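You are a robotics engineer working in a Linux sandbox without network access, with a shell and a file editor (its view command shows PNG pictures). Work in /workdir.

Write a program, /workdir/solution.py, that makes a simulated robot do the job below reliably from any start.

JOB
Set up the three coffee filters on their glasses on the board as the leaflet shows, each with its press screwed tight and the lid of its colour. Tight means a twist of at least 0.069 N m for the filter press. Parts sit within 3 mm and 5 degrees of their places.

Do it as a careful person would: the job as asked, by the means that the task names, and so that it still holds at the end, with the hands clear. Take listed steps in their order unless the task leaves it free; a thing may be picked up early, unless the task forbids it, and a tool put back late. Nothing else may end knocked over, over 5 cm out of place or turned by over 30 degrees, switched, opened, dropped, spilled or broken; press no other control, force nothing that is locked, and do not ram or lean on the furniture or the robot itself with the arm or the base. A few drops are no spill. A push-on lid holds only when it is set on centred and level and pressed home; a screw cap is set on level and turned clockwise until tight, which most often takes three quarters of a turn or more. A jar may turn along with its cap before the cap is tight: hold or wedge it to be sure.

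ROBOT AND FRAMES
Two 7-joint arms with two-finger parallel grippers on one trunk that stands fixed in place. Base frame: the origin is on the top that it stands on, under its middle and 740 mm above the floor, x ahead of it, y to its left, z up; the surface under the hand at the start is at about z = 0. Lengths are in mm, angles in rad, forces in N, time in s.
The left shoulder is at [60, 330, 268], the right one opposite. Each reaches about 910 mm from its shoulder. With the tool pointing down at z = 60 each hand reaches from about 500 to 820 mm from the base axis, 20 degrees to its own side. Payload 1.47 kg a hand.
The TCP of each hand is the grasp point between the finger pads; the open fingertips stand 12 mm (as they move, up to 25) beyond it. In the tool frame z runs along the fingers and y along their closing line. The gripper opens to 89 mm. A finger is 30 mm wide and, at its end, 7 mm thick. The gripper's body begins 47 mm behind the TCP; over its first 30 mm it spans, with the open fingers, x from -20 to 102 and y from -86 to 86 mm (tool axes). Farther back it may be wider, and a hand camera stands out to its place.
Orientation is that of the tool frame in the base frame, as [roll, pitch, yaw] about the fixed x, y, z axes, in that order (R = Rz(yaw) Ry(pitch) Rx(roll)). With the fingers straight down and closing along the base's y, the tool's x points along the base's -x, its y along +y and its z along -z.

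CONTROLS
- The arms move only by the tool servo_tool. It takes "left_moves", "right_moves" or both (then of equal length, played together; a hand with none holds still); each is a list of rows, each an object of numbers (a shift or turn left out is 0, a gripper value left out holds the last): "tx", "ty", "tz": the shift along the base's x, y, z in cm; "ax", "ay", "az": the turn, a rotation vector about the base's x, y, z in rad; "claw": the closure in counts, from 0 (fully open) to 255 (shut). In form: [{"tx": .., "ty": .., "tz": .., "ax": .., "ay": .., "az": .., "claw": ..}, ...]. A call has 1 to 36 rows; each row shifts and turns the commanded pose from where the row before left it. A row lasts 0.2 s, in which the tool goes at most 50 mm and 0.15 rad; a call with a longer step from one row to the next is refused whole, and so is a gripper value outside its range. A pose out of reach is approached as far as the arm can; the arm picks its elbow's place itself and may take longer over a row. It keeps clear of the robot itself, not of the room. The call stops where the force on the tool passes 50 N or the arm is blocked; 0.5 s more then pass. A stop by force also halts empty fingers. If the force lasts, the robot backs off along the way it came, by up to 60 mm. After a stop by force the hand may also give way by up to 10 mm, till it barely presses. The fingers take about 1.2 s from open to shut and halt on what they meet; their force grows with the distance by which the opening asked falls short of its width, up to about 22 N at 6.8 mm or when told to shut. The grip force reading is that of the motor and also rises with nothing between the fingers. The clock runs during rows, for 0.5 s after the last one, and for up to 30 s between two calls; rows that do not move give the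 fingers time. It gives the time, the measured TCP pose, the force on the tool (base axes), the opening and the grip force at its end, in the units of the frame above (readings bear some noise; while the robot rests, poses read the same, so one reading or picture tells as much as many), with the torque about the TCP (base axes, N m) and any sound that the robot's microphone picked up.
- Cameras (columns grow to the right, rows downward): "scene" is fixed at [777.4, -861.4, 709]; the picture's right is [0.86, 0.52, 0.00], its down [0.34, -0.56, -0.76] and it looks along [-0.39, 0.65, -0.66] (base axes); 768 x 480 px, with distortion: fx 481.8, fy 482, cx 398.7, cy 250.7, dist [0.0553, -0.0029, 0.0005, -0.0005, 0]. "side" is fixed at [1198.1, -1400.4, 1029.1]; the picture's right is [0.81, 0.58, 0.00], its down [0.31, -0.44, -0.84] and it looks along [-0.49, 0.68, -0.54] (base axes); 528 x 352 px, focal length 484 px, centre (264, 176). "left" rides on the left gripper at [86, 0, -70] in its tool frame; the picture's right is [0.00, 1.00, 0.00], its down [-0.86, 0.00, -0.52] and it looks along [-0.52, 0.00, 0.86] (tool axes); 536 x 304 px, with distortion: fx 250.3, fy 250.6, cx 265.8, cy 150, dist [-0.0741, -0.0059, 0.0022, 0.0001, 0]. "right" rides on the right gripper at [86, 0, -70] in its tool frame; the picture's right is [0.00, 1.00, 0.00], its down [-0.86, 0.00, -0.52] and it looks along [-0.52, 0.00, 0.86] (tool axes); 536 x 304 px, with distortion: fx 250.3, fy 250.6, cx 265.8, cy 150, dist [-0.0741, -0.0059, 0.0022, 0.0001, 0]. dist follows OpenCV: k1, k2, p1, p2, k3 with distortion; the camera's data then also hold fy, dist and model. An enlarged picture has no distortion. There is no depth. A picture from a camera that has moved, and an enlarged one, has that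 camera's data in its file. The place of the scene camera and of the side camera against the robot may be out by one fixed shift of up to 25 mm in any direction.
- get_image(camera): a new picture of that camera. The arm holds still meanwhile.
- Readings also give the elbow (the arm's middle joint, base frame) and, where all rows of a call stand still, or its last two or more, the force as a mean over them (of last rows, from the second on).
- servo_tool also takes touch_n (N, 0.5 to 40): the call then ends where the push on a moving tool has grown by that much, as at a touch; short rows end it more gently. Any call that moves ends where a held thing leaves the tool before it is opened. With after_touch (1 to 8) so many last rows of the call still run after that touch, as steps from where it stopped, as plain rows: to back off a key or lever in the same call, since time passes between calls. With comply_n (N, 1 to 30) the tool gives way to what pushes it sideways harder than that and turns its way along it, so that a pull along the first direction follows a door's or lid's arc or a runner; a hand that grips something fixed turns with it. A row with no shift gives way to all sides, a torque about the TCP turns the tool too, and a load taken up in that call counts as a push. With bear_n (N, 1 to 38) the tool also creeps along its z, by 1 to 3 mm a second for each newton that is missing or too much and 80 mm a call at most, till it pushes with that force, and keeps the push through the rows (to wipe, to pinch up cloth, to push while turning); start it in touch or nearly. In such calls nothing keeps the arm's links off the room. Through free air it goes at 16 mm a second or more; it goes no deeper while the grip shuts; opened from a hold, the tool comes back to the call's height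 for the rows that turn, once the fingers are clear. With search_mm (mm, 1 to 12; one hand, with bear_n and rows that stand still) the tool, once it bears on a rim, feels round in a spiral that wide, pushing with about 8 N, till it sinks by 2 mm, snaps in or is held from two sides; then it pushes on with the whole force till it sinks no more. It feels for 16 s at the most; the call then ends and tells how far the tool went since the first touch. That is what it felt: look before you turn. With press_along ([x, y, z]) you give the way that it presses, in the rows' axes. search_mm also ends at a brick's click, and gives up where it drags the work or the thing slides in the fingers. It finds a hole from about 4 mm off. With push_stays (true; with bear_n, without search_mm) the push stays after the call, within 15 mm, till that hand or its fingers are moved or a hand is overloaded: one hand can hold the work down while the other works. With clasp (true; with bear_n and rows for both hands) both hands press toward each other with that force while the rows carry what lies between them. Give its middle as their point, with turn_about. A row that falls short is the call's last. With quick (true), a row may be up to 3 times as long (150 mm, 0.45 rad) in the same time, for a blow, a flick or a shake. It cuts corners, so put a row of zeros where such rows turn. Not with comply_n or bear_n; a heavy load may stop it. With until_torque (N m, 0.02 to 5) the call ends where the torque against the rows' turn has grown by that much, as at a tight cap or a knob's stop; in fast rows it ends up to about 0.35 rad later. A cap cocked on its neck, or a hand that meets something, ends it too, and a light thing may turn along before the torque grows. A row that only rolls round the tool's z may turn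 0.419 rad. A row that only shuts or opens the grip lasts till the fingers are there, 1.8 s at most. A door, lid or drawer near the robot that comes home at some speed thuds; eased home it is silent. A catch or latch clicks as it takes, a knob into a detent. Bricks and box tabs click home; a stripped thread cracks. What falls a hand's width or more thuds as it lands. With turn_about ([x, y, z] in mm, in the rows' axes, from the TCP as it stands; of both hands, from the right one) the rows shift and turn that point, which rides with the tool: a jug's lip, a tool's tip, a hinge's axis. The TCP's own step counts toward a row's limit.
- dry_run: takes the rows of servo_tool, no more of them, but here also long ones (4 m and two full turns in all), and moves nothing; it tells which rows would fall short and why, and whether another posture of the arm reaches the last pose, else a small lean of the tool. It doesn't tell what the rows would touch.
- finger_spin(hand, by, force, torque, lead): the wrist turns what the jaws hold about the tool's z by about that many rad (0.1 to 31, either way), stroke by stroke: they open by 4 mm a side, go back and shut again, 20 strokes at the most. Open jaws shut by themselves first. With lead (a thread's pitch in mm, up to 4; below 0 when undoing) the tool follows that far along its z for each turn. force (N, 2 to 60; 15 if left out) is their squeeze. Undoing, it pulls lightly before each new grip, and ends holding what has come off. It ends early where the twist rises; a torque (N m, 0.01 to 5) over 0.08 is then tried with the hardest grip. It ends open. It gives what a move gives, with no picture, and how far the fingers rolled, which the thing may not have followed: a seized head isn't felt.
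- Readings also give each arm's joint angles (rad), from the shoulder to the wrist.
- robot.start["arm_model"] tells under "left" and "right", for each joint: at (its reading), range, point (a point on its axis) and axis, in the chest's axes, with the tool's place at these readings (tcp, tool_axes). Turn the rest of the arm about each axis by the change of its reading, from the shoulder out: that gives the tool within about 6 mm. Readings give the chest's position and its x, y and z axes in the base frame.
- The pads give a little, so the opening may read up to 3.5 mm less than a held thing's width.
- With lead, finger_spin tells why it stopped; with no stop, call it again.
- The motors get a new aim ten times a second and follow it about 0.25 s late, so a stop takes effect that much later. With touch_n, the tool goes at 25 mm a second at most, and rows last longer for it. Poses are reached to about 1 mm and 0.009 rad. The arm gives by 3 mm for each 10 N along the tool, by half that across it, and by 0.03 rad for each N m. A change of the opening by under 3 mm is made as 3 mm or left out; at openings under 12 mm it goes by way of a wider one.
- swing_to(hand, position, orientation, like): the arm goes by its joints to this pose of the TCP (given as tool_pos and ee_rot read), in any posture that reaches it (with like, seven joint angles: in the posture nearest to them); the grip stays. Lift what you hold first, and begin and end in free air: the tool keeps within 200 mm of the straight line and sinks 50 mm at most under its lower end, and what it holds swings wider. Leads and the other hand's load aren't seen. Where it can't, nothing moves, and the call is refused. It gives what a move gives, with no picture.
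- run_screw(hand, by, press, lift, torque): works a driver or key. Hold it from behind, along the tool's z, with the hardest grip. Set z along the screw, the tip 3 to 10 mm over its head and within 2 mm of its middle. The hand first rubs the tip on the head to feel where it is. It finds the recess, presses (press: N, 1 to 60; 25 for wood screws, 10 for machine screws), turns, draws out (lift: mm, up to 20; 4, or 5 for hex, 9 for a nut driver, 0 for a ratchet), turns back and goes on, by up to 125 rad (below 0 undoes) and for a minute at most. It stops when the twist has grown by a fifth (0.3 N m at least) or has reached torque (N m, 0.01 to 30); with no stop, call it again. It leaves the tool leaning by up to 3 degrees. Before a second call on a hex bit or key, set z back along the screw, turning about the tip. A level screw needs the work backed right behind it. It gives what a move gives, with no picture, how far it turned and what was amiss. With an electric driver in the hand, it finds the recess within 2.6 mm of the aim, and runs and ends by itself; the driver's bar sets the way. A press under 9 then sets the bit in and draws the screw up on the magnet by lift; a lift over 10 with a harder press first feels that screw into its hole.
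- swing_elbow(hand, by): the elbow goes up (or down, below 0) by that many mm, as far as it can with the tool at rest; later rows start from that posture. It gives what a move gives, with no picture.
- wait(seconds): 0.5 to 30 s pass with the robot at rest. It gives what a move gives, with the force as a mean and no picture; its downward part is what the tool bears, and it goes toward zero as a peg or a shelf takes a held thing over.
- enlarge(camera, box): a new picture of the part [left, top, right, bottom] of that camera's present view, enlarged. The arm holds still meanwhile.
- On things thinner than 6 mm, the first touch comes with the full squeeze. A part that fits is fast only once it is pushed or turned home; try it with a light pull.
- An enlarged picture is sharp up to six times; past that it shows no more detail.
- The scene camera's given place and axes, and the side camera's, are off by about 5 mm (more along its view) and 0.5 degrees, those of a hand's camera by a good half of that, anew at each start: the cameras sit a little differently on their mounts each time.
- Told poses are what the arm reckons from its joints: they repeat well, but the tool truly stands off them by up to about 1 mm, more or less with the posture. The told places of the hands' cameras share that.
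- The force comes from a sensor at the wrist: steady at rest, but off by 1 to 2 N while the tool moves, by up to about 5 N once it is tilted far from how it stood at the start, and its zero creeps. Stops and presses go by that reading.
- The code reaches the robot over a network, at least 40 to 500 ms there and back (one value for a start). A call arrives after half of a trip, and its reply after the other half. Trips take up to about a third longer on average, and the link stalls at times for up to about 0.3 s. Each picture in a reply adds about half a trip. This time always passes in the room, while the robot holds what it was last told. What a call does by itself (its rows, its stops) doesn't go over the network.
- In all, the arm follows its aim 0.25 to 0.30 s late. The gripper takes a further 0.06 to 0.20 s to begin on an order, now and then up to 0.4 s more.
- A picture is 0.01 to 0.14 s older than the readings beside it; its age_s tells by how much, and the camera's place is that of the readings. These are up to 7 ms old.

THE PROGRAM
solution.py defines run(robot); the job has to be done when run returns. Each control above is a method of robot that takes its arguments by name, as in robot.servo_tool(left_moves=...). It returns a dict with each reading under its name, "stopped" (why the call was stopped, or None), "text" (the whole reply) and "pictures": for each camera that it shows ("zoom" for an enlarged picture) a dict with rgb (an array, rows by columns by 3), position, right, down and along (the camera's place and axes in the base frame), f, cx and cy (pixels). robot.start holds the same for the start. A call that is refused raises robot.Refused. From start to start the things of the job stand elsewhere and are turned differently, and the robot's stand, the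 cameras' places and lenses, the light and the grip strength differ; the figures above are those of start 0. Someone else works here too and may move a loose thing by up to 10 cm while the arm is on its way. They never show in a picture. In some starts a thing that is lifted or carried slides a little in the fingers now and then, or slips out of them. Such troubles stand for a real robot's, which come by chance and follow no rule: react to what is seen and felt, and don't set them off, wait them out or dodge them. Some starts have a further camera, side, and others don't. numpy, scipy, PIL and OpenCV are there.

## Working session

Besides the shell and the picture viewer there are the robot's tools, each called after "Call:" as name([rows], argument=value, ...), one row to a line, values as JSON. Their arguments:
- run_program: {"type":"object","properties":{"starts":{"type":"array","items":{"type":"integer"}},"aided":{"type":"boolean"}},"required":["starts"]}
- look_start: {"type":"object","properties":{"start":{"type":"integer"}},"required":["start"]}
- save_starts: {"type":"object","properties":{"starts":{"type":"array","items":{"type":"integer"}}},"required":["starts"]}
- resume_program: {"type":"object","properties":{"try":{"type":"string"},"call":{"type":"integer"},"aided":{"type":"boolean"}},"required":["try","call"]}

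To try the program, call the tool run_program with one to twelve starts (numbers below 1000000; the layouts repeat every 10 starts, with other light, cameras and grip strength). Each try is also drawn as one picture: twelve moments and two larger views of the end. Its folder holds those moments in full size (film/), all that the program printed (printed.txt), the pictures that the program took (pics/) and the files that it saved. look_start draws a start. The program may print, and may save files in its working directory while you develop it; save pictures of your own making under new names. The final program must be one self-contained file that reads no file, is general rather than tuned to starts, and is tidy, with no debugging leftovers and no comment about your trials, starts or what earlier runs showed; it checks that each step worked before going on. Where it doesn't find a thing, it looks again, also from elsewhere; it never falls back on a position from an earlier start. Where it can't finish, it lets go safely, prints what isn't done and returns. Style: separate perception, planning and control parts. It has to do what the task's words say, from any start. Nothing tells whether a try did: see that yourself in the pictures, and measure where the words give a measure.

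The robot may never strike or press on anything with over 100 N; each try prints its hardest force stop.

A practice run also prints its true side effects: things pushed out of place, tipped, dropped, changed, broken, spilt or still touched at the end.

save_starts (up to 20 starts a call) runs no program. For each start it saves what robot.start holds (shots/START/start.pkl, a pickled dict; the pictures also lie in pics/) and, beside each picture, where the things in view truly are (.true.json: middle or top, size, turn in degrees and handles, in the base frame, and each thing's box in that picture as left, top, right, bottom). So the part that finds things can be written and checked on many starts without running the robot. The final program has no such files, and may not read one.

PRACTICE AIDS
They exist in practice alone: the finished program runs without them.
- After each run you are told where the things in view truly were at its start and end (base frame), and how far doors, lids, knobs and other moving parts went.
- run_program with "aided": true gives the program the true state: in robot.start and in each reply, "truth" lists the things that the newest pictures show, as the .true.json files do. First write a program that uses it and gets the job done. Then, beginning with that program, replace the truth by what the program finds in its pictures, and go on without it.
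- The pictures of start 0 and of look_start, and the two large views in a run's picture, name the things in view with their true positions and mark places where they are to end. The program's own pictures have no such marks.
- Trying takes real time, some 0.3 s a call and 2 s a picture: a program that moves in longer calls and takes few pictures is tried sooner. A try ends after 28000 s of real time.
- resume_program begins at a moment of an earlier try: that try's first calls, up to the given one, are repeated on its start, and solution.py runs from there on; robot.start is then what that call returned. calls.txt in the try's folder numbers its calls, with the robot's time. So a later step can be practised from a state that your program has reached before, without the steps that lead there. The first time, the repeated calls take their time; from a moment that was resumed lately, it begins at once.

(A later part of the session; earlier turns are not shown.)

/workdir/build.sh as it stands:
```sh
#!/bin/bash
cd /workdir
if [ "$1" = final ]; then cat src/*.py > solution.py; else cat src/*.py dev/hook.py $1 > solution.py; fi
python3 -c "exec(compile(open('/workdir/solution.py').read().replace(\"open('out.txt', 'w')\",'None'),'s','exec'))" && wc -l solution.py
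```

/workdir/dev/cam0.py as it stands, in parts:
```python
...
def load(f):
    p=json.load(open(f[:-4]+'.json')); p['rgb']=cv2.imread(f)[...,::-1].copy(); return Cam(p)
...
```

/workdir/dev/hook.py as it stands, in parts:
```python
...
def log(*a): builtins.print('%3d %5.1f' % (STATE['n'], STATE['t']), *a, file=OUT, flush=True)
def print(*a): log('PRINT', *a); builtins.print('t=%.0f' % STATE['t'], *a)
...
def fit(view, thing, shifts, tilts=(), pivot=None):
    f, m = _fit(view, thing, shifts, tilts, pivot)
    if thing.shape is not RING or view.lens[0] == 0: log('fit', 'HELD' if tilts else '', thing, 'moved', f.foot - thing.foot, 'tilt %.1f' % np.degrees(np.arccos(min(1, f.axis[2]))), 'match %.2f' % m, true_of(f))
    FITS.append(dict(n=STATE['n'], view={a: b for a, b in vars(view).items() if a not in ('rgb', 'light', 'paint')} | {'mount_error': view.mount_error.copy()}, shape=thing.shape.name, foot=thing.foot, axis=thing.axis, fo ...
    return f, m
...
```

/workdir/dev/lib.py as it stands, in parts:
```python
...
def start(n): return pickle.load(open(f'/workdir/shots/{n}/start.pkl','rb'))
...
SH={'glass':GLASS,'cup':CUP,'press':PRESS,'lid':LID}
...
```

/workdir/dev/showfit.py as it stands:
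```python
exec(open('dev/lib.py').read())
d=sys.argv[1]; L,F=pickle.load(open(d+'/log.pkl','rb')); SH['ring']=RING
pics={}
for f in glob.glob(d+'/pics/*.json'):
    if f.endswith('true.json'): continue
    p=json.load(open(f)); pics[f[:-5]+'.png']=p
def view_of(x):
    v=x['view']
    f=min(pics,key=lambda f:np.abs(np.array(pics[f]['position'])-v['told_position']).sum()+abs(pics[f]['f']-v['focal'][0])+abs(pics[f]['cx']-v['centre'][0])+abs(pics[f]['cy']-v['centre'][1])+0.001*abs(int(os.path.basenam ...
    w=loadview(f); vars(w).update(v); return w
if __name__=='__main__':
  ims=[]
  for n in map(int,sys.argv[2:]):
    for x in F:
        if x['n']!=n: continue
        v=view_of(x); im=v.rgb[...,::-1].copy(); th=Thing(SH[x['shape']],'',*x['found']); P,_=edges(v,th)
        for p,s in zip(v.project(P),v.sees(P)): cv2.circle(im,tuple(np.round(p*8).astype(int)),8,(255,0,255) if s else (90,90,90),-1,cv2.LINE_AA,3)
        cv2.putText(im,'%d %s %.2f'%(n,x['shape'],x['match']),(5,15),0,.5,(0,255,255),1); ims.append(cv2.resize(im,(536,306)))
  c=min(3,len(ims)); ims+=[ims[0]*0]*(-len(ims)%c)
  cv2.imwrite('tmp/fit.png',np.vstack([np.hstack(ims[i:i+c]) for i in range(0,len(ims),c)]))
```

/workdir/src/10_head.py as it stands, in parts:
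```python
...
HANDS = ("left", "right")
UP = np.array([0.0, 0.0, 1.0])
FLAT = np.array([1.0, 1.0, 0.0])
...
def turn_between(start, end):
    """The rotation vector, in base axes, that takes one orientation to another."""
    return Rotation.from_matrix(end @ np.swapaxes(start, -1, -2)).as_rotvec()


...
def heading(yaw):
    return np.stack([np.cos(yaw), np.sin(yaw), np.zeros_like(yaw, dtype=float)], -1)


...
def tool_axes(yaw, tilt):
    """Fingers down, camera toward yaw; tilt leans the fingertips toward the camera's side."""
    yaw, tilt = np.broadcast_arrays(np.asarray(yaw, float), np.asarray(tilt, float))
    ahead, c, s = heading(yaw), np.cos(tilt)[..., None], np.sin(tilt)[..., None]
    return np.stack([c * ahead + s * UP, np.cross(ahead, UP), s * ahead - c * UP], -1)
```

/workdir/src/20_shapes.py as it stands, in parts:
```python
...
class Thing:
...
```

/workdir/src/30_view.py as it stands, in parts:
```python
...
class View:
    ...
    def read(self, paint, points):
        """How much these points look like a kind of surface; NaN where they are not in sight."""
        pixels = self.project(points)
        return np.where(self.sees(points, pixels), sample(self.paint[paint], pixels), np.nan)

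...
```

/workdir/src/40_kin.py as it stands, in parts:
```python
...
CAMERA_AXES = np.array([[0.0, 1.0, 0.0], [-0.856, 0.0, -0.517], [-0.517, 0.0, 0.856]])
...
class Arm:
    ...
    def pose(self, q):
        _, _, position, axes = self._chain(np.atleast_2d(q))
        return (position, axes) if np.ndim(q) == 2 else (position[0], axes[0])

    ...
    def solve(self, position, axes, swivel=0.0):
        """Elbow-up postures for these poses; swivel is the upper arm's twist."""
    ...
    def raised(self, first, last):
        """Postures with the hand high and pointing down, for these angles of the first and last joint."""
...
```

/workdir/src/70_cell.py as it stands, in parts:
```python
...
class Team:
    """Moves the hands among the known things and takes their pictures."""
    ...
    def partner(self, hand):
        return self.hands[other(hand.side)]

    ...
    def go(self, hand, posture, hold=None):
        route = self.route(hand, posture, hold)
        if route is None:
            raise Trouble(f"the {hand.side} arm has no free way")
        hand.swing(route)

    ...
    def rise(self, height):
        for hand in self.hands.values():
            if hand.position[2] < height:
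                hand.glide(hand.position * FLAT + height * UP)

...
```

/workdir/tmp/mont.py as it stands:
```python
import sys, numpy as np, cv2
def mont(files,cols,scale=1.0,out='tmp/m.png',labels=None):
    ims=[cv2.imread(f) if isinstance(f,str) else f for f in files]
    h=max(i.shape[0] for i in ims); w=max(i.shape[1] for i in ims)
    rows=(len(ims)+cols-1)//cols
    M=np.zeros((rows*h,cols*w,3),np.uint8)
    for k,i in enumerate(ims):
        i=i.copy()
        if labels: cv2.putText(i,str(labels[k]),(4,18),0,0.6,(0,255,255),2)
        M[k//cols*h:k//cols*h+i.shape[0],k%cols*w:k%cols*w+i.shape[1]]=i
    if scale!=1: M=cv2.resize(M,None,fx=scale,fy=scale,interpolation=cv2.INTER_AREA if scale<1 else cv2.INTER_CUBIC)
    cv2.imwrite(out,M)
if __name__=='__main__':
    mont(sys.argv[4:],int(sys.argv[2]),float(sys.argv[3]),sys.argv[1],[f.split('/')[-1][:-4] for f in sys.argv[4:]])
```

View /workdir/runs/022_start0/film.png

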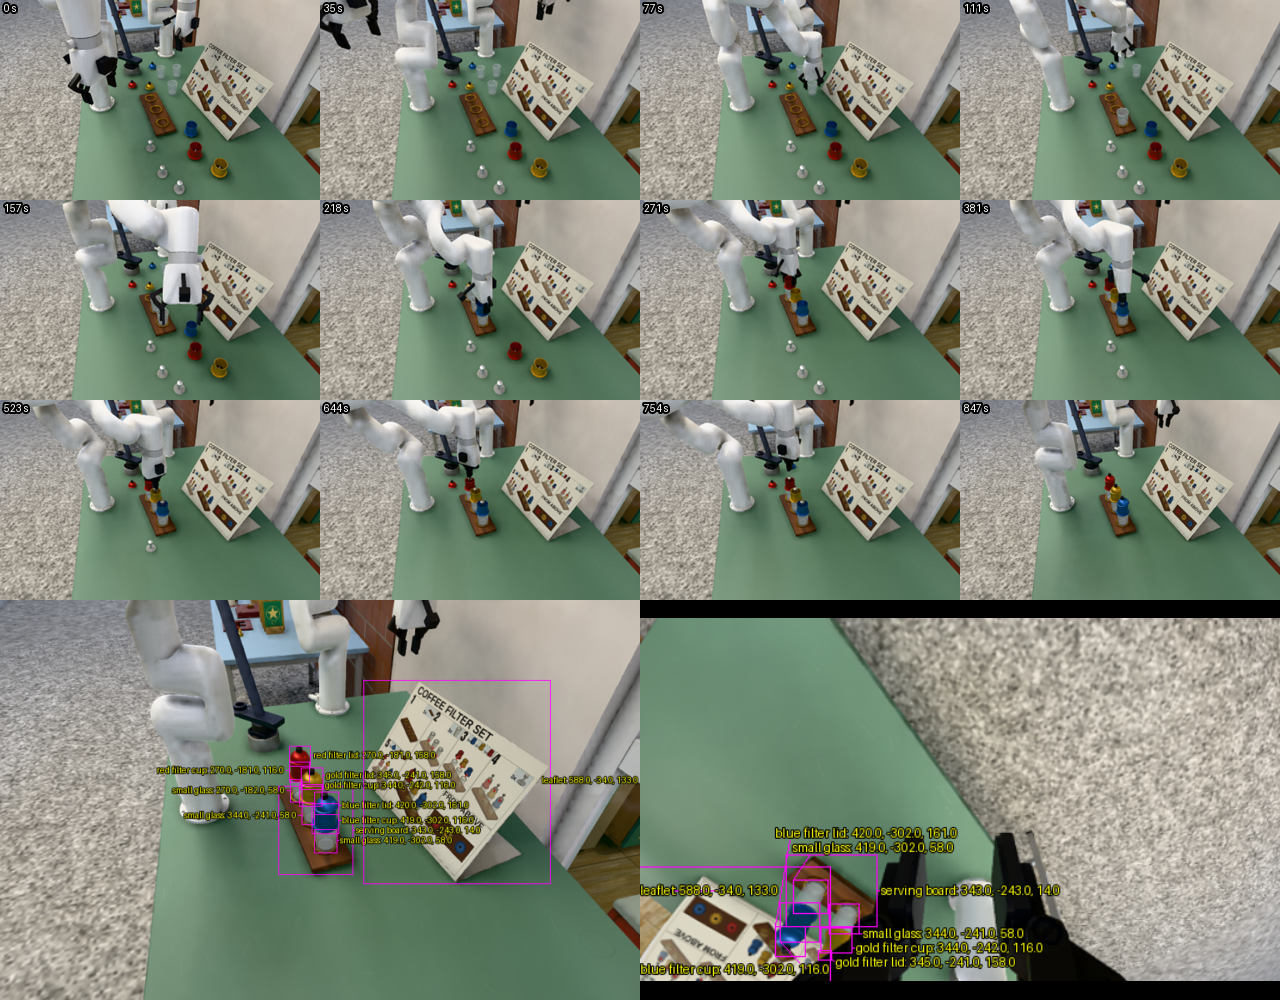

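```bash
cd /workdir && grep -h -o "\[['\"].*" runs/022_*/out.txt | grep -v "^\[('" | cut -c1-200| sort | uniq -c | sort -rn | head -20; grep -n "leant" runs/022_*/out.txt | cut -c1-170 | head -20; python3 - <<'E'
import pickle
L,F=pickle.load(open('runs/022_start2/log.pkl','rb'))
for s,c,k,r in L[-4:-3]: print(k, r['text'])
L,F=pickle.load(open('runs/022_start0/log.pkl','rb'))
for i,(s,c,k,r) in enumerate(L):
    if 'leant' in r['text']: print(i+1,s,c,r['right_joint angles'],r['right_elbow'],r['left_joint angles'],r['right_tool_pos'])
E
grep -A12 "took blue lid" runs/022_start0/out.txt | cut -c1-190;  grep -B3 "does not sit" runs/022_*/out.txt | grep fit | cut -c1-190
```

```text
      1 ['the right upper arm leant on something, up to 10 N']
      1 ['red', 'gold', 'blue'] Leaflet(foot=array([ 534.5, -113.1,    0. ]), yaw=np.float64(5.6911868376817125))
      1 ['red', 'gold', 'blue'] Leaflet(foot=array([ 511. , -236.5,    0. ]), yaw=np.float64(3.1728426535897936))
      1 ['red', 'gold', 'blue'] Leaflet(foot=array([ 497. , -239.5,    0. ]), yaw=np.float64(3.141592653589793))
      1 ['red', 'gold', 'blue'] Leaflet(foot=array([ 483.1, -228.9,    0. ]), yaw=np.float64(3.390892041388943))
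runs/022_start0/out.txt:612:530 833.7    l swing  [ 267.4 -141.6  262. ] F [-0.1 -0.1 -0.6] Tz -0.02 gap 15.6  ['the right upper arm leant on something, up to 10 N']
{'left_moves': [{'tx': -1.4987861948225722, 'ty': -0.4383292675071734, 'tz': -0.9295989322924394, 'ax': 0.00031697912777452355, 'ay': -8.301299035965897e-05, 'az': -0.032444583476504224}, {'tx': -1.4987861948225722, 'ty': -0.4383292675071734, 'tz': -0.9295989322924394, 'ax': 0.00031697912777452355, 'ay': -8.301299035965897e-05, 'az': -0.032444583476504224}, {'tx': -1.4987861948225722, 'ty': -0.4383292675071734, 'tz': -0.9295989322924394, 'ax': 0.00031697912777452355, 'ay': -8.301299035965897e-05, 'az': -0.032444583476504224}]} time_s: 206.6
left_tool_pos: [155.4, -184.5, 127.5]
left_ee_rot: [-3.138, 0.0, 2.969]
left_ft_force: [0.2, 0.1, -0.2]
left_wrist_torque: [-0.02, 0.02, 0.0]
left_finger_gap: 64.9
left_grip_force: 0.1
left_joint angles: [1.363, 0.29, 0.026, 1.976, -0.009, 0.874, -1.92]
left_elbow: [86.1, 198.9, 533.9]
left hand out of reach, approached as far as the arm can: row 2 (row 2: the arm would meet the other arm; short by 5.0 mm and 0.0 rad)
right_tool_pos: [324.1, -385.9, 399.9]
right_ee_rot: [3.141, 0.004, 1.789]
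right_ft_force: [0.3, 0.0, -0.1]
right_wrist_torque: [-0.01, 0.04, 0.01]
right_finger_gap: 67.1
right_grip_force: 0.0
right_joint angles: [-0.202, -0.661, -0.002, 2.121, -0.003, 1.679, -1.993]
right_elbow: [-75.9, -302.1, 531.8]
left joints allow a turn about the tool's z of: [0.0, -0.175]
chest position: [-0.1, 0.0, 267.9]
chest axes: [[1.0, 0.0, 0.0], [0.0, 1.0, 0.0], [0.0, 0.0, 1.0]]
530 left swing_to [-1.169, 0.002, -0.087, 1.546, 0.0, 1.593, 0.084] [76.1, -380.0, 561.1] [1.241, 0.134, -0.093, 1.78, 0.016, 1.23, -0.321] [205.2, -776.8, 399.8]
482 769.7 took blue lid right tilt 0 merit 21
482 769.7 >> put cpu 39
483 772.0    r swing  [328.9 -52.5 258.6] F [0.3 0.5 0. ] Tz 0.00 gap 15.6  
484 774.1    r swing  [ 373.9 -301.3  254.2] F [ 0.6  0.5 -0.1] Tz 0.01 gap 15.6  
485 774.1 fit HELD lid moved [-5.4  1.  -4.7] tilt 12.0 match 0.55 err [-1.1 -0.6 -4.1] tilt 0
486 774.1 fit  blue cup moved [ 0.9 -0.1  0. ] tilt 0.0 match 0.65 err [ 0.9 -0.3  0. ] tilt 0
487 776.1    r servo  [ 412.2 -301.7  259.1] F [ 0.4  0.7 -0.4] Tz -0.01 gap 15.6  
488 777.7    r servo  [ 412.6 -301.8  210.4] F [ 0.5  0.9 -0.2] Tz -0.01 gap 15.6  
489 780.4    r servo {'touch_n': 3} [ 413.  -301.8  197. ] F [0.4 0.5 0.4] Tz -0.01 gap 15.6 stopped in row 10 (right hand): the force on the tool changed by as much as was asked; the comman
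490 781.8    r servo  [ 412.9 -301.8  196.9] F [0.4 0.6 0.1] Tz -0.01 gap 29.6  
491 783.3    r servo  [ 412.5 -301.9  258.4] F [ 0.1  0.4 -0.3] Tz 0.01 gap 29.6  
492 783.3 fit  blue lid moved [1.2 1.6 0. ] tilt 0.0 match 0.50 err [ 0.1  1.3 -3.5] tilt 11
492 783.3 >> transfer cpu 40
runs/022_start0/out.txt-300 463.9 fit  press moved [ 3.  -2.2  0. ] tilt 0.0 match 0.33 err [ 5.4 -2.3  0. ] tilt 0
runs/022_start3/out.txt-201 272.9 fit  press moved [-3.4  2.5  0. ] tilt 0.0 match 0.30 err [-5.5  3.4  0. ] tilt 0
runs/022_start3/out.txt-283 405.4 fit  press moved [-3.6  3.   0. ] tilt 0.0 match 0.34 err [-5.1  3.2  0. ] tilt 0
```

View /workdir/runs/022_start1/film.png

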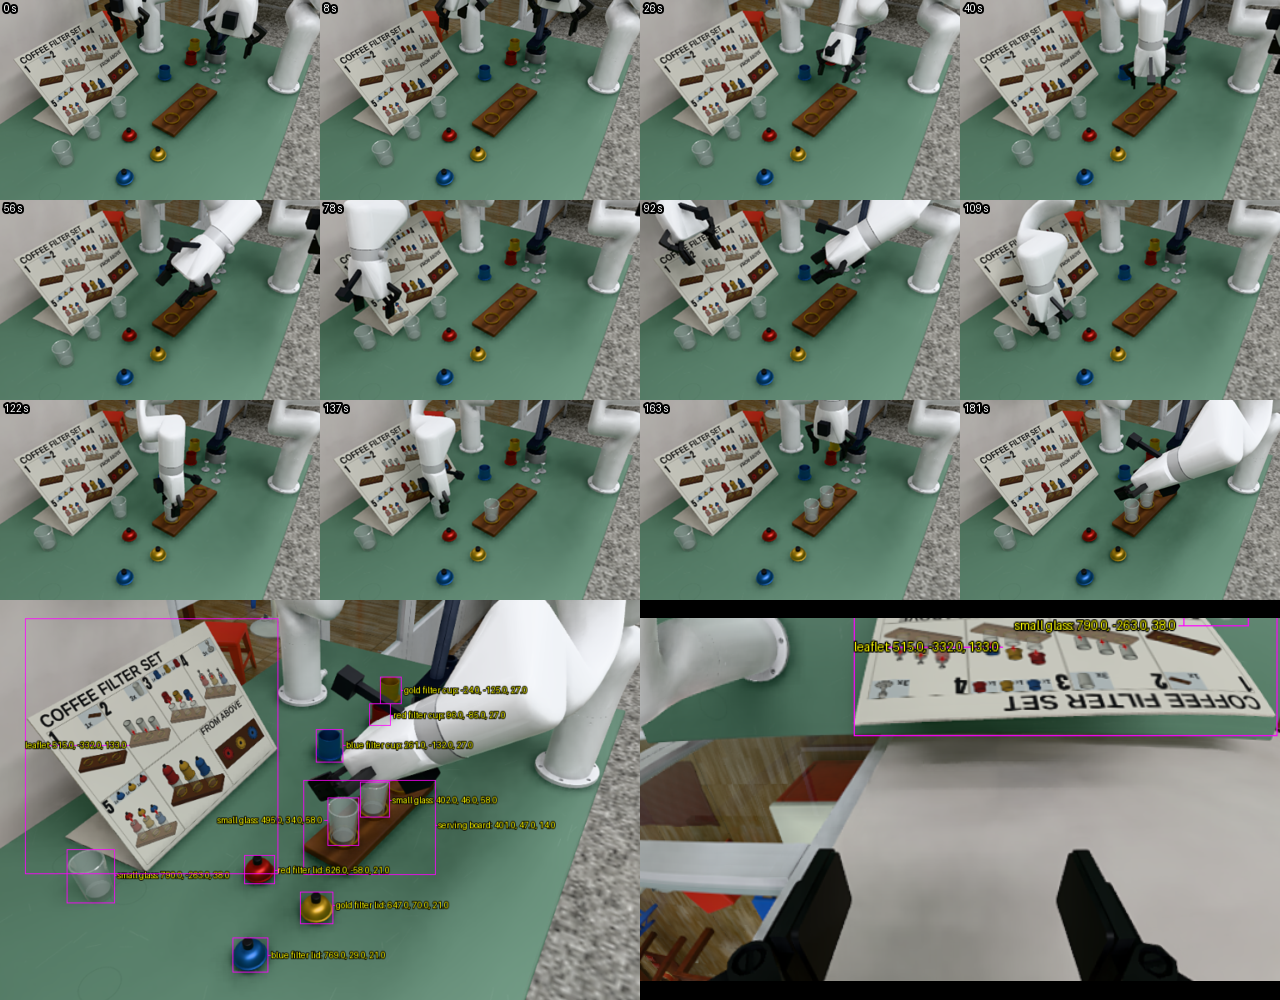

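```bash
cd /workdir && grep -E "^(47[0-9]|48[0-5]) " runs/022_start0/out.txt | cut -c1-150; python3 dev/showfit.py runs/022_start0 480 485 492 300 531; python3 - <<'E'
import pickle
L,F=pickle.load(open('runs/022_start0/log.pkl','rb'))
for i,(s,c,k,r) in list(enumerate(L))[513:535]:
    if 'right_joint angles' in r: print(i+1,s,c,r['right_joint angles'],r['right_tool_pos'],r['left_joint angles'],r['left_tool_pos'])
print(L[529][3]['text'])
E
```

```text
470 754.0    r servo  [ 273.4 -181.7  224.2] F [ 0.3  0.4 -0.1] Tz 0.01 gap 0.0  
470 754.0 >> transfer cpu 38
470 754.0 >> take cpu 39
471 756.0    r servo  [ 273.1 -181.9  223.9] F [ 0.3  0.5 -0.1] Tz 0.01 gap 32.7  
472 758.9    r swing  [ 82.7 111.8 107.5] F [ 0.2  0.4 -0.2] Tz 0.01 gap 32.7  
473 758.9 chart blue lid 82,112 0.74/1.0 | gold lid 202,-80 0.55/1.0
474 761.5    r servo  [ 82.1 112.2  73. ] F [0.4 0.3 0. ] Tz 0.01 gap 32.7  
475 761.5 fit  blue lid moved [0.9 4.  0. ] tilt 0.0 match 0.76 err [-0.1  2.  -0.5] tilt 0
476 762.8    r servo  [ 82.5 116.4  72.9] F [ 0.3  0.3 -0.2] Tz 0.01 gap 32.7  
477 764.4    r servo {'touch_n': 5} [ 82.7 116.6  56.5] F [ 0.3  0.4 -0.1] Tz 0.02 gap 32.7  
478 764.4 fit  blue lid moved [ 0.4 -0.2  0. ] tilt 0.0 match 0.77 err [ 0.3  1.8 -0.5] tilt 0
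479 766.3    r servo  [ 82.7 116.6  56.7] F [0.3 0.6 0.1] Tz 0.02 gap 15.6  
480 766.3 fit  blue lid moved [-0.9  2.1  0. ] tilt 0.0 match 0.79 err [ 0.4  1.9 -0.5] tilt 0
480 766.3 fit HELD lid moved [-0.2 -0.1  1.1] tilt 1.0 match 0.82 err [-0.1  1.6  0.6] tilt 0
481 768.0    r servo  [ 83.  116.4  68.9] F [ 0.2  0.4 -0.3] Tz 0.01 gap 15.6  
482 769.7    r servo  [ 82.8 116.4 140. ] F [ 0.2  0.5 -0.6] Tz 0.01 gap 15.6  
482 769.7 took blue lid right tilt 0 merit 21
482 769.7 >> put cpu 39
483 772.0    r swing  [328.9 -52.5 258.6] F [0.3 0.5 0. ] Tz 0.00 gap 15.6  
484 774.1    r swing  [ 373.9 -301.3  254.2] F [ 0.6  0.5 -0.1] Tz 0.01 gap 15.6  
485 774.1 fit HELD lid moved [-5.4  1.  -4.7] tilt 12.0 match 0.55 err [-1.1 -0.6 -4.1] tilt 0
514 right servo_tool [0.284, -0.628, 0.016, 2.498, 0.009, 1.265, 0.084] [344.4, -241.3, 262.5] [0.225, -0.661, -0.01, 2.121, -0.007, 1.681, -1.368] [324.1, 274.3, 400.0]
516 right swing_to [-1.173, 0.003, -0.087, 1.545, 0.0, 1.593, 0.082] [204.0, -777.4, 399.5] [0.225, -0.661, -0.01, 2.121, -0.007, 1.681, -1.368] [324.1, 274.1, 400.1]
517 left servo_tool [-1.171, 0.002, -0.087, 1.546, 0.0, 1.593, 0.084] [204.9, -776.8, 399.7] [0.225, -0.661, -0.01, 2.121, -0.007, 1.681, -1.368] [324.0, 274.4, 400.0]
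518 left swing_to [-1.171, 0.002, -0.087, 1.546, 0.0, 1.593, 0.084] [204.8, -776.9, 399.7] [1.464, 0.117, 0.024, 2.279, -0.012, 0.749, -0.805] [97.3, -118.8, 106.5]
520 left servo_tool [-1.171, 0.002, -0.087, 1.546, 0.0, 1.593, 0.084] [204.9, -776.8, 399.7] [1.454, 0.192, 0.033, 2.304, -0.009, 0.646, -0.81] [97.7, -119.6, 72.0]
522 left servo_tool [-1.171, 0.002, -0.087, 1.546, 0.0, 1.593, 0.084] [204.9, -776.8, 399.7] [1.454, 0.194, 0.033, 2.3, -0.009, 0.648, -0.808] [97.6, -120.9, 72.2]
523 left servo_tool [-1.171, 0.002, -0.087, 1.546, 0.0, 1.593, 0.084] [204.9, -776.9, 399.7] [1.45, 0.23, 0.037, 2.307, -0.012, 0.602, -0.806] [97.2, -120.7, 56.1]
525 left servo_tool [-1.171, 0.002, -0.087, 1.546, 0.0, 1.593, 0.084] [204.9, -776.9, 399.7] [1.45, 0.23, 0.037, 2.309, -0.012, 0.602, -0.806] [97.2, -120.7, 56.3]
526 left servo_tool [-1.171, 0.002, -0.087, 1.546, 0.0, 1.593, 0.084] [204.9, -776.8, 399.7] [1.45, 0.232, 0.037, 2.304, -0.012, 0.604, -0.806] [98.1, -121.7, 56.5]
528 left servo_tool [-1.171, 0.002, -0.087, 1.546, 0.0, 1.593, 0.084] [205.0, -776.8, 399.7] [1.447, 0.202, 0.04, 2.302, -0.012, 0.635, -0.808] [98.0, -120.9, 68.4]
529 left servo_tool [-1.171, 0.002, -0.087, 1.546, 0.0, 1.593, 0.084] [204.9, -776.8, 399.7] [1.429, 0.058, 0.058, 2.248, -0.003, 0.836, -0.813] [98.2, -119.7, 138.6]
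530 left swing_to [-1.169, 0.002, -0.087, 1.546, 0.0, 1.593, 0.084] [205.2, -776.8, 399.8] [1.241, 0.134, -0.093, 1.78, 0.016, 1.23, -0.321] [267.4, -141.6, 262.0]
533 left servo_tool [-1.171, 0.002, -0.087, 1.546, 0.0, 1.593, 0.084] [204.9, -776.8, 399.7] [1.162, 0.229, 0.014, 1.663, 0.01, 1.222, -0.295] [269.3, -178.3, 262.2]
534 left servo_tool [-1.171, 0.002, -0.087, 1.546, 0.0, 1.593, 0.084] [204.9, -776.8, 399.7] [1.155, 0.267, 0.023, 1.778, 0.007, 1.07, -0.295] [269.8, -179.2, 204.9]
535 left servo_tool [-1.171, 0.002, -0.087, 1.546, 0.0, 1.593, 0.084] [204.9, -776.8, 399.7] [1.152, 0.276, 0.026, 1.798, 0.005, 1.038, -0.293] [269.8, -179.3, 193.4]
time_s: 833.7
left_tool_pos: [267.4, -141.6, 262.0]
left_ee_rot: [3.14, 0.002, -1.466]
left_ft_force: [-0.1, -0.1, -0.6]
left_wrist_torque: [-0.02, -0.02, -0.02]
left_finger_gap: 15.6
left_grip_force: 22.1
left_joint angles: [1.241, 0.134, -0.093, 1.78, 0.016, 1.23, -0.321]
left_elbow: [94.1, 245.0, 551.0]
right_tool_pos: [205.2, -776.8, 399.8]
right_ee_rot: [-3.142, -0.002, -1.342]
right_ft_force: [0.7, 0.5, 0.1]
right_wrist_torque: [-0.05, 0.12, 0.01]
right_finger_gap: 29.6
right_grip_force: 0.0
right_joint angles: [-1.169, 0.002, -0.087, 1.546, 0.0, 1.593, 0.084]
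right_elbow: [76.1, -380.0, 561.1]
the right upper arm leant on something, up to 10 N
chest position: [-0.0, -0.0, 268.1]
chest axes: [[1.0, 0.0, 0.0], [0.0, 1.0, 0.0], [0.0, 0.0, 1.0]]
```

View /workdir/tmp/fit.png

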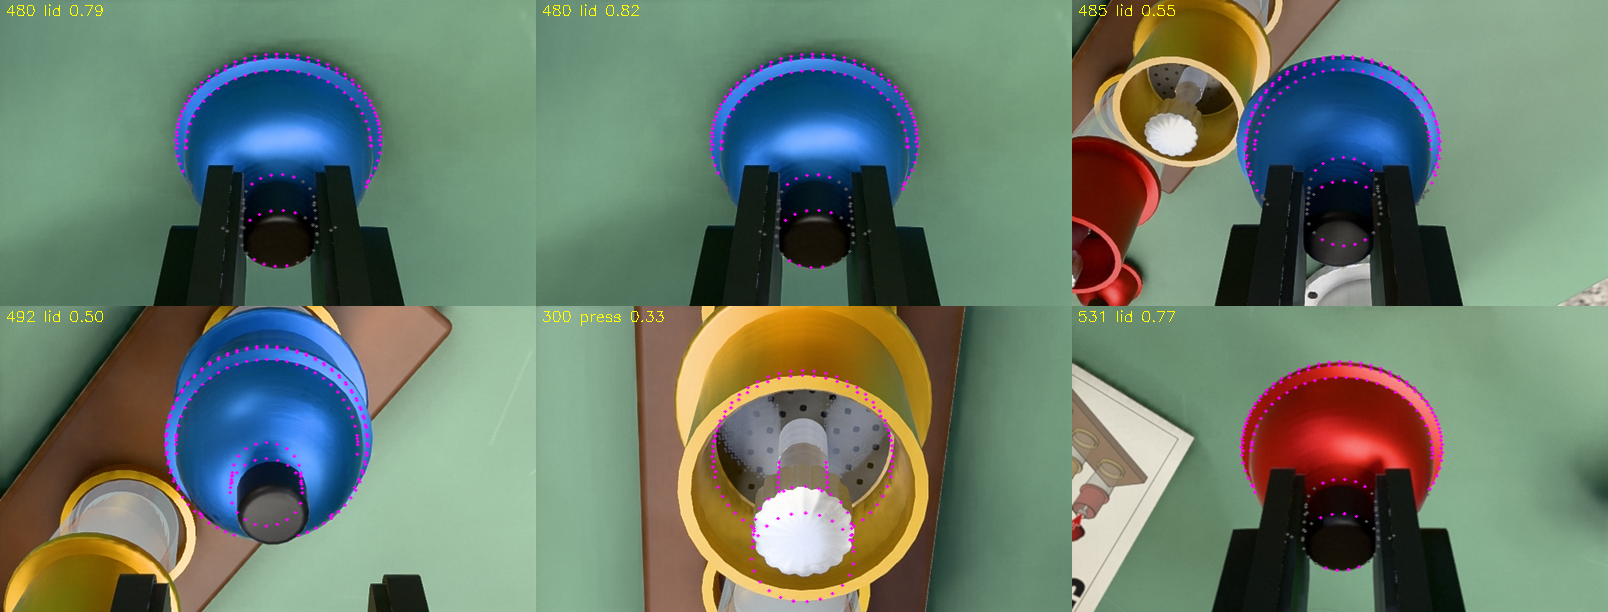

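```bash
cd /workdir && cat > tmp/a.py <<'E'
import sys; sys.argv=['','runs/022_start0']; __name__='x'
exec(open('dev/showfit.py').read())
for x in F:
    if x['n'] in (480,485) and x['tilts']:
        v=view_of(x); th=Thing(SH[x['shape']],'',x['foot'],x['axis'])
        print(x['n'],x['foot'],x['axis'],x['pivot'],x['shifts'],x['tilts'])
        for r in (0,1,2,4,8):
            f,m=fit(v,th,[(d,min(r,q)) for d,q in x['shifts']],[(x['tilts'][0][0],0.02*r)],x['pivot']); print(r,f.foot-th.foot,f.axis,m)
E
python3 tmp/a.py
cat > tmp/exp1.py <<'E'

def run(robot):
    import re
    team=Team(robot); team.rise(380); team.world.unknown_below=100
    out=[]
    for side in HANDS:
        h=team.hands[side]; o=team.partner(h); sg=1 if side=='left' else -1
        team.go(o,o.arm.raised(np.array([o.arm.sense*-sg*0.6]),0.)[2])
        team.go(h,h.arm.raised(np.array([h.arm.sense*-sg*0.6]),0.)[2])
        rng=np.random.default_rng(1)
        for name,centre,dirs in (('other',o.arm.shoulder*FLAT,(30,100)),('mast',np.zeros(3),(-50,110)),('own',h.arm.shoulder*FLAT,(-110,10))):
            for _ in range(70 if side=='left' else 25):
                d=heading(np.radians(rng.uniform(*dirs))*sg); z=rng.choice([50,60,110,200,260]); yaw=rng.uniform(-np.pi,np.pi); tilt=rng.choice([0,0,0,0.26,0.52,-0.4])
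                far=300 if name!='mast' else 250
                p=centre+far*d+z*UP; ax=tool_axes(yaw,tilt)
                q,ok=h.arm.solve(p,ax)
                if not ok[0]: continue
                # rows along the joint path keep the last joint on the right side
                P,A=h.arm.pose(np.linspace(h.posture,q[0],5))
                rows=[(P[i+1]-P[i],turn_between(A[i],A[i+1])) for i in range(4)]+[(-7*d,np.zeros(3))]*32
                moves=[dict(zip(("tx","ty","tz","ax","ay","az"),map(float,(*s/10,*r)))) for s,r in rows]
                try: r=robot.dry_run(**{side+'_moves':moves})
                except robot.Refused as e: builtins.print(e); continue
                out.append(dict(side=side,name=name,p=p,ax=ax,d=d,q=q[0],oq=o.posture,gap=h.gap,text=r['text'],yaw=yaw,tilt=tilt))
    pickle.dump(out,open('probe.pkl','wb'))
    for o in out[:6]: builtins.print(o['text'][:500])
E
./build.sh tmp/exp1.py
```

```text
480 [ 82.38 117.88   0.  ] [ 0. -0.  1.] [ 82.72 116.65  36.61] [(array([-0.91, -0.41, -0.  ]), 4), (array([-0.41,  0.91,  0.  ]), 1), (array([ 0.,  0., -1.]), 4)] [(array([-0.41,  0.91,  0.  ]), 0.08)]
0 [-0.18 -0.08  1.07] [-0.02 -0.01  1.  ] 0.8198457143554762
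1 [-0.18 -0.08  1.07] [-0.02 -0.01  1.  ] 0.8198457143554762
2 [-0.18 -0.08  1.07] [-0.02 -0.01  1.  ] 0.8198457143554762
4 [-0.18 -0.08  1.07] [-0.02 -0.01  1.  ] 0.8198457143554762
8 [-0.18 -0.08  1.07] [-0.02 -0.01  1.  ] 0.8198457143554762
485 [ 373.99 -302.6   198.57] [0.02 0.   1.  ] [ 373.9  -301.33  234.11] [(array([1., 0., 0.]), 8), (array([ 0., -1.,  0.]), 1), (array([ 0., -0., -1.]), 8)] [(array([ 0., -1.,  0.]), 0.16)]
0 [ 0.33  2.19 -0.31] [0. 0. 1.] 0.7245444567961337
1 [ 0.33  2.19 -0.31] [0. 0. 1.] 0.7245444567961337
2 [ 0.33  2.19 -0.31] [0. 0. 1.] 0.7245444567961337
4 [ 0.31  2.19 -0.37] [0. 0. 1.] 0.7247780551342913
8 [-5.38  0.99 -4.68] [0.21 0.   0.98] 0.552619060555617
1868 solution.py
```

Call:
run_program(starts=[2])

```text
start 2: the program crashed; ended at 8 s after 3 calls; force stops 1, the hardest at 54 N; side effects: none; picture: runs/023_start2/film.png
truly, at the start (base frame, mm): serving board middle [383.0, -20.0, 14.0], turned -180.0 degrees; small glass middle [604.0, -128.0, 38.0], turned 174.0 degrees; red filter cup middle [140.0, -189.0, 27.0], turned -151.0 degrees; red filter lid middle [661.0, 105.0, 21.0], turned -162.0 degrees; small glass middle [709.0, -105.0, 38.0], turned 174.0 degrees; gold filter cup middle [5.0, -155.0, 27.0], turned -147.0 degrees; gold filter lid middle [667.0, -1.0, 21.0], turned 152.0 degrees; small glass middle [798.0, -125.0, 38.0], turned -143.0 degrees; blue filter cup middle [129.0, -86.0, 27.0], turned 157.0 degrees; blue filter lid middle [815.0, 63.0, 21.0], turned 173.0 degrees; filter press middle [178.0, 2.0, 23.0], turned -151.0 degrees; filter press middle [146.0, 122.0, 23.0], turned 174.0 degrees; filter press middle [17.0, 117.0, 23.0], turned -166.0 degrees; leaflet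 middle [507.0, -324.0, 133.0], turned -165.0 degrees
truly, at the end (base frame, mm): serving board middle [383.0, -20.0, 14.0], turned -180.0 degrees; small glass middle [604.0, -128.0, 38.0], turned 174.0 degrees; red filter cup middle [140.0, -189.0, 27.0], turned -151.0 degrees; red filter lid middle [661.0, 105.0, 21.0], turned -162.0 degrees; small glass middle [709.0, -105.0, 38.0], turned 174.0 degrees; gold filter cup middle [5.0, -155.0, 27.0], turned -147.0 degrees; gold filter lid middle [667.0, -1.0, 21.0], turned 152.0 degrees; small glass middle [798.0, -125.0, 38.0], turned -143.0 degrees; blue filter cup middle [129.0, -86.0, 27.0], turned 157.0 degrees; blue filter lid middle [815.0, 63.0, 21.0], turned 173.0 degrees; filter press middle [178.0, 2.0, 23.0], turned -151.0 degrees; filter press middle [146.0, 122.0, 23.0], turned 174.0 degrees; filter press middle [17.0, 117.0, 23.0], turned -166.0 degrees; leaflet middle [507.0, -324.0, 133.0], turned -165.0 degrees
Traceback (most recent call last):
  File "solution.py", line 1850, in run
    team.go(o,o.arm.raised(np.array([o.arm.sense*-sg*0.6]),0.)[2])
    ~~~~~~~^^^^^^^^^^^^^^^^^^^^^^^^^^^^^^^^^^^^^^^^^^^^^^^^^^^^^^^
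  File "solution.py", line 1362, in go
    hand.swing(route)
    ~~~~~~~~~~^^^^^^^
  File "solution.py", line 1271, in swing
    raise Trouble(f"the {self.side} arm was stopped: {reply['stopped']}")
<run_path>.Trouble: the right arm was stopped: stopped (right hand): the force on the tool passed its limit at 54 N (the readings are from after the stop); the commanded pose is now the measured one
```

```bash
cd /workdir && cat > tmp/a.py <<'E'
exec(open('dev/lib.py').read())
st=start(0)
for side in HANDS:
    p=st['pictures'][side]; A=Rotation.from_euler('xyz',st[side+'_ee_rot']).as_matrix()
    print(side,(np.array(p['position'])-st[side+'_tool_pos'])@A,(np.array([p['right'],p['down'],p['along']])@A).round(4).tolist())
L,F=pickle.load(open('runs/022_start0/log.pkl','rb'))
print(sorted(L[484][3].keys()))
for x in F:
    n=x['n']
    if 440<n<540:
        side=L[n-1][0]; j=max(i for i in range(n) if side+'_tool_pos' in L[i][3]); r=L[j][3]
        A=Rotation.from_euler('xyz',r[side+'_ee_rot']).as_matrix(); v=x['view']
        print(n,L[j][1],j+1,side,(v['told_position']-r[side+'_tool_pos'])@A,np.degrees(turn_between(CAMERA_AXES@A.T,v['told_axes'])))
E
python3 tmp/a.py; sed -i 's/np.array(\[o.arm.sense\*-sg\*0.6\])/np.array([0.])/; s/np.array(\[h.arm.sense\*-sg\*0.6\])/np.array([0.])/' tmp/exp1.py; ./build.sh tmp/exp1.py
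```

```text
left [ 85.96   0.57 -69.67] [[0.0005, 1.0, -0.0002], [-0.8566, 0.0003, -0.516], [-0.516, 0.0004, 0.8566]]
right [ 86.4    0.82 -69.8 ] [[-0.0003, 1.0, -0.0003], [-0.856, -0.0004, -0.517], [-0.517, 0.0001, 0.856]]
['2.37 times; it has an f, cx and cy of its own', 'stopped', 'text', 'truth']
475 servo_tool 474 right [ 85.93   0.75 -69.67] [ 0.02 -0.09 -0.01]
478 servo_tool 477 right [ 85.96   0.44 -69.87] [ 0.01 -0.08 -0.04]
480 servo_tool 479 right [ 85.92   0.53 -69.87] [ 0.02 -0.09 -0.05]
480 servo_tool 479 right [ 85.92   0.53 -69.87] [ 0.02 -0.09 -0.05]
485 swing_to 484 right [ 86.2   -1.69 -69.5 ] [ 0.05 -0.09  0.11]
486 swing_to 484 right [ 86.3   -1.99 -69.6 ] [ 0.05 -0.11  0.17]
492 servo_tool 491 right [ 86.26  -0.93 -69.84] [ 0.07  0.02 -0.03]
498 servo_tool 497 right [ 85.78  -0.72 -69.83] [-0.02  0.11 -0.  ]
501 servo_tool 500 right [ 85.88  -0.41 -69.43] [-0.02  0.07  0.11]
503 servo_tool 502 right [ 85.93  -0.66 -69.54] [ 0.03 -0.03  0.04]
503 servo_tool 502 right [ 85.93  -0.66 -69.54] [ 0.03 -0.03  0.04]
508 swing_to 507 right [ 86.06  -0.81 -69.56] [-0.03  0.03  0.02]
509 swing_to 507 right [ 86.08  -0.91 -69.56] [-0.01  0.06  0.01]
515 servo_tool 514 right [ 86.19  -0.6  -69.77] [ 0.04  0.05 -0.  ]
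521 servo_tool 520 left [ 85.69   0.08 -69.3 ] [-0.01  0.   -0.01]
524 servo_tool 523 left [ 85.84  -0.35 -69.73] [ 0.06 -0.06 -0.07]
527 servo_tool 526 left [ 86.08   0.37 -69.13] [ 0.07 -0.05 -0.07]
527 servo_tool 526 left [ 86.08   0.37 -69.13] [ 0.07 -0.05 -0.07]
531 swing_to 530 left [ 85.76  -0.2  -69.87] [ 0.04  0.04 -0.14]
532 swing_to 530 left [ 85.83   0.1  -69.77] [ 0.02  0.07 -0.18]
538 servo_tool 537 left [ 86.1    0.15 -68.78] [ 0.11 -0.01  0.01]
1868 solution.py
```

Call:
run_program(starts=[2], aided=true)

```text
start 2: the program ran to its end; ended at 83 s after 239 calls; force stops 0; side effects: none; picture: runs/024_start2/film.png
truly, at the start (base frame, mm): serving board middle [383.0, -20.0, 14.0], turned -180.0 degrees; small glass middle [604.0, -128.0, 38.0], turned 174.0 degrees; red filter cup middle [140.0, -189.0, 27.0], turned -151.0 degrees; red filter lid middle [661.0, 105.0, 21.0], turned -162.0 degrees; small glass middle [709.0, -105.0, 38.0], turned 174.0 degrees; gold filter cup middle [5.0, -155.0, 27.0], turned -147.0 degrees; gold filter lid middle [667.0, -1.0, 21.0], turned 152.0 degrees; small glass middle [798.0, -125.0, 38.0], turned -143.0 degrees; blue filter cup middle [129.0, -86.0, 27.0], turned 157.0 degrees; blue filter lid middle [815.0, 63.0, 21.0], turned 173.0 degrees; filter press middle [178.0, 2.0, 23.0], turned -151.0 degrees; filter press middle [146.0, 122.0, 23.0], turned 174.0 degrees; filter press middle [17.0, 117.0, 23.0], turned -166.0 degrees; leaflet middle [507.0, -324.0, 133.0], turned -165.0 degrees
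truly, at the end (base frame, mm): serving board middle [383.0, -20.0, 14.0], turned -180.0 degrees; small glass middle [604.0, -128.0, 38.0], turned 174.0 degrees; red filter cup middle [140.0, -189.0, 27.0], turned -151.0 degrees; red filter lid middle [661.0, 105.0, 21.0], turned -162.0 degrees; small glass middle [709.0, -105.0, 38.0], turned 174.0 degrees; gold filter cup middle [5.0, -155.0, 27.0], turned -147.0 degrees; gold filter lid middle [667.0, -1.0, 21.0], turned 152.0 degrees; small glass middle [798.0, -125.0, 38.0], turned -143.0 degrees; blue filter cup middle [129.0, -86.0, 27.0], turned 157.0 degrees; blue filter lid middle [815.0, 63.0, 21.0], turned 173.0 degrees; filter press middle [178.0, 2.0, 23.0], turned -151.0 degrees; filter press middle [146.0, 122.0, 23.0], turned 174.0 degrees; filter press middle [17.0, 117.0, 23.0], turned -166.0 degrees; leaflet middle [507.0, -324.0, 133.0], turned -165.0 degrees
left hand would fall short: row 11, 12, 13, 14, 15, 16, 17, 18, 19, 20, 21, 22, 23, 24, 25, 26, 27, 28, 29, 30, 31, 32, 33, 34, 35, 36 (row 11: the arm would meet the other arm; short by 4.0 mm and 0.0 rad; no clear posture reaches the last pose from here)
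left hand would fall short: row 4, 5, 6, 7, 8, 9, 10, 11, 22, 23, 24, 25, 26, 27, 28, 29, 30, 31, 32, 33, 34, 35, 36 (row 4: the arm would meet the robot's body; short by 29.0 mm and 0.017 rad; no clear posture reaches the last pose from here)
left hand would fall short: row 4, 5, 6, 7, 8, 9, 10, 11, 12, 13, 14, 15, 16, 17, 18, 19, 20, 21, 22, 23, 24, 25, 26, 27, 28, 29, 30, 31, 32, 33, 34, 35, 36 (row 4: the arm would meet the robot's body; short by 6.0 mm and 0.0 rad; no clear posture reaches the last pose from here)
left hand would fall short: row 24, 25, 26, 27, 28, 29, 30, 31, 32, 33, 34, 35, 36 (row 24: the arm would meet the other arm; short by 3.0 mm and 0.0 rad; no clear posture reaches the last pose from here)
left hand would fall short: row 30, 31, 32, 33, 34, 35, 36 (row 30: the arm would meet the other arm; short by 5.0 mm and 0.0 rad; no clear posture reaches the last pose from here)
left hand would fall short: row 22, 23, 24, 25, 26, 27, 28, 29, 30, 31, 32, 33, 34, 35, 36 (row 22: the arm would meet the other arm; short by 9.0 mm and 0.0 rad; no clear posture reaches the last pose from here)
```

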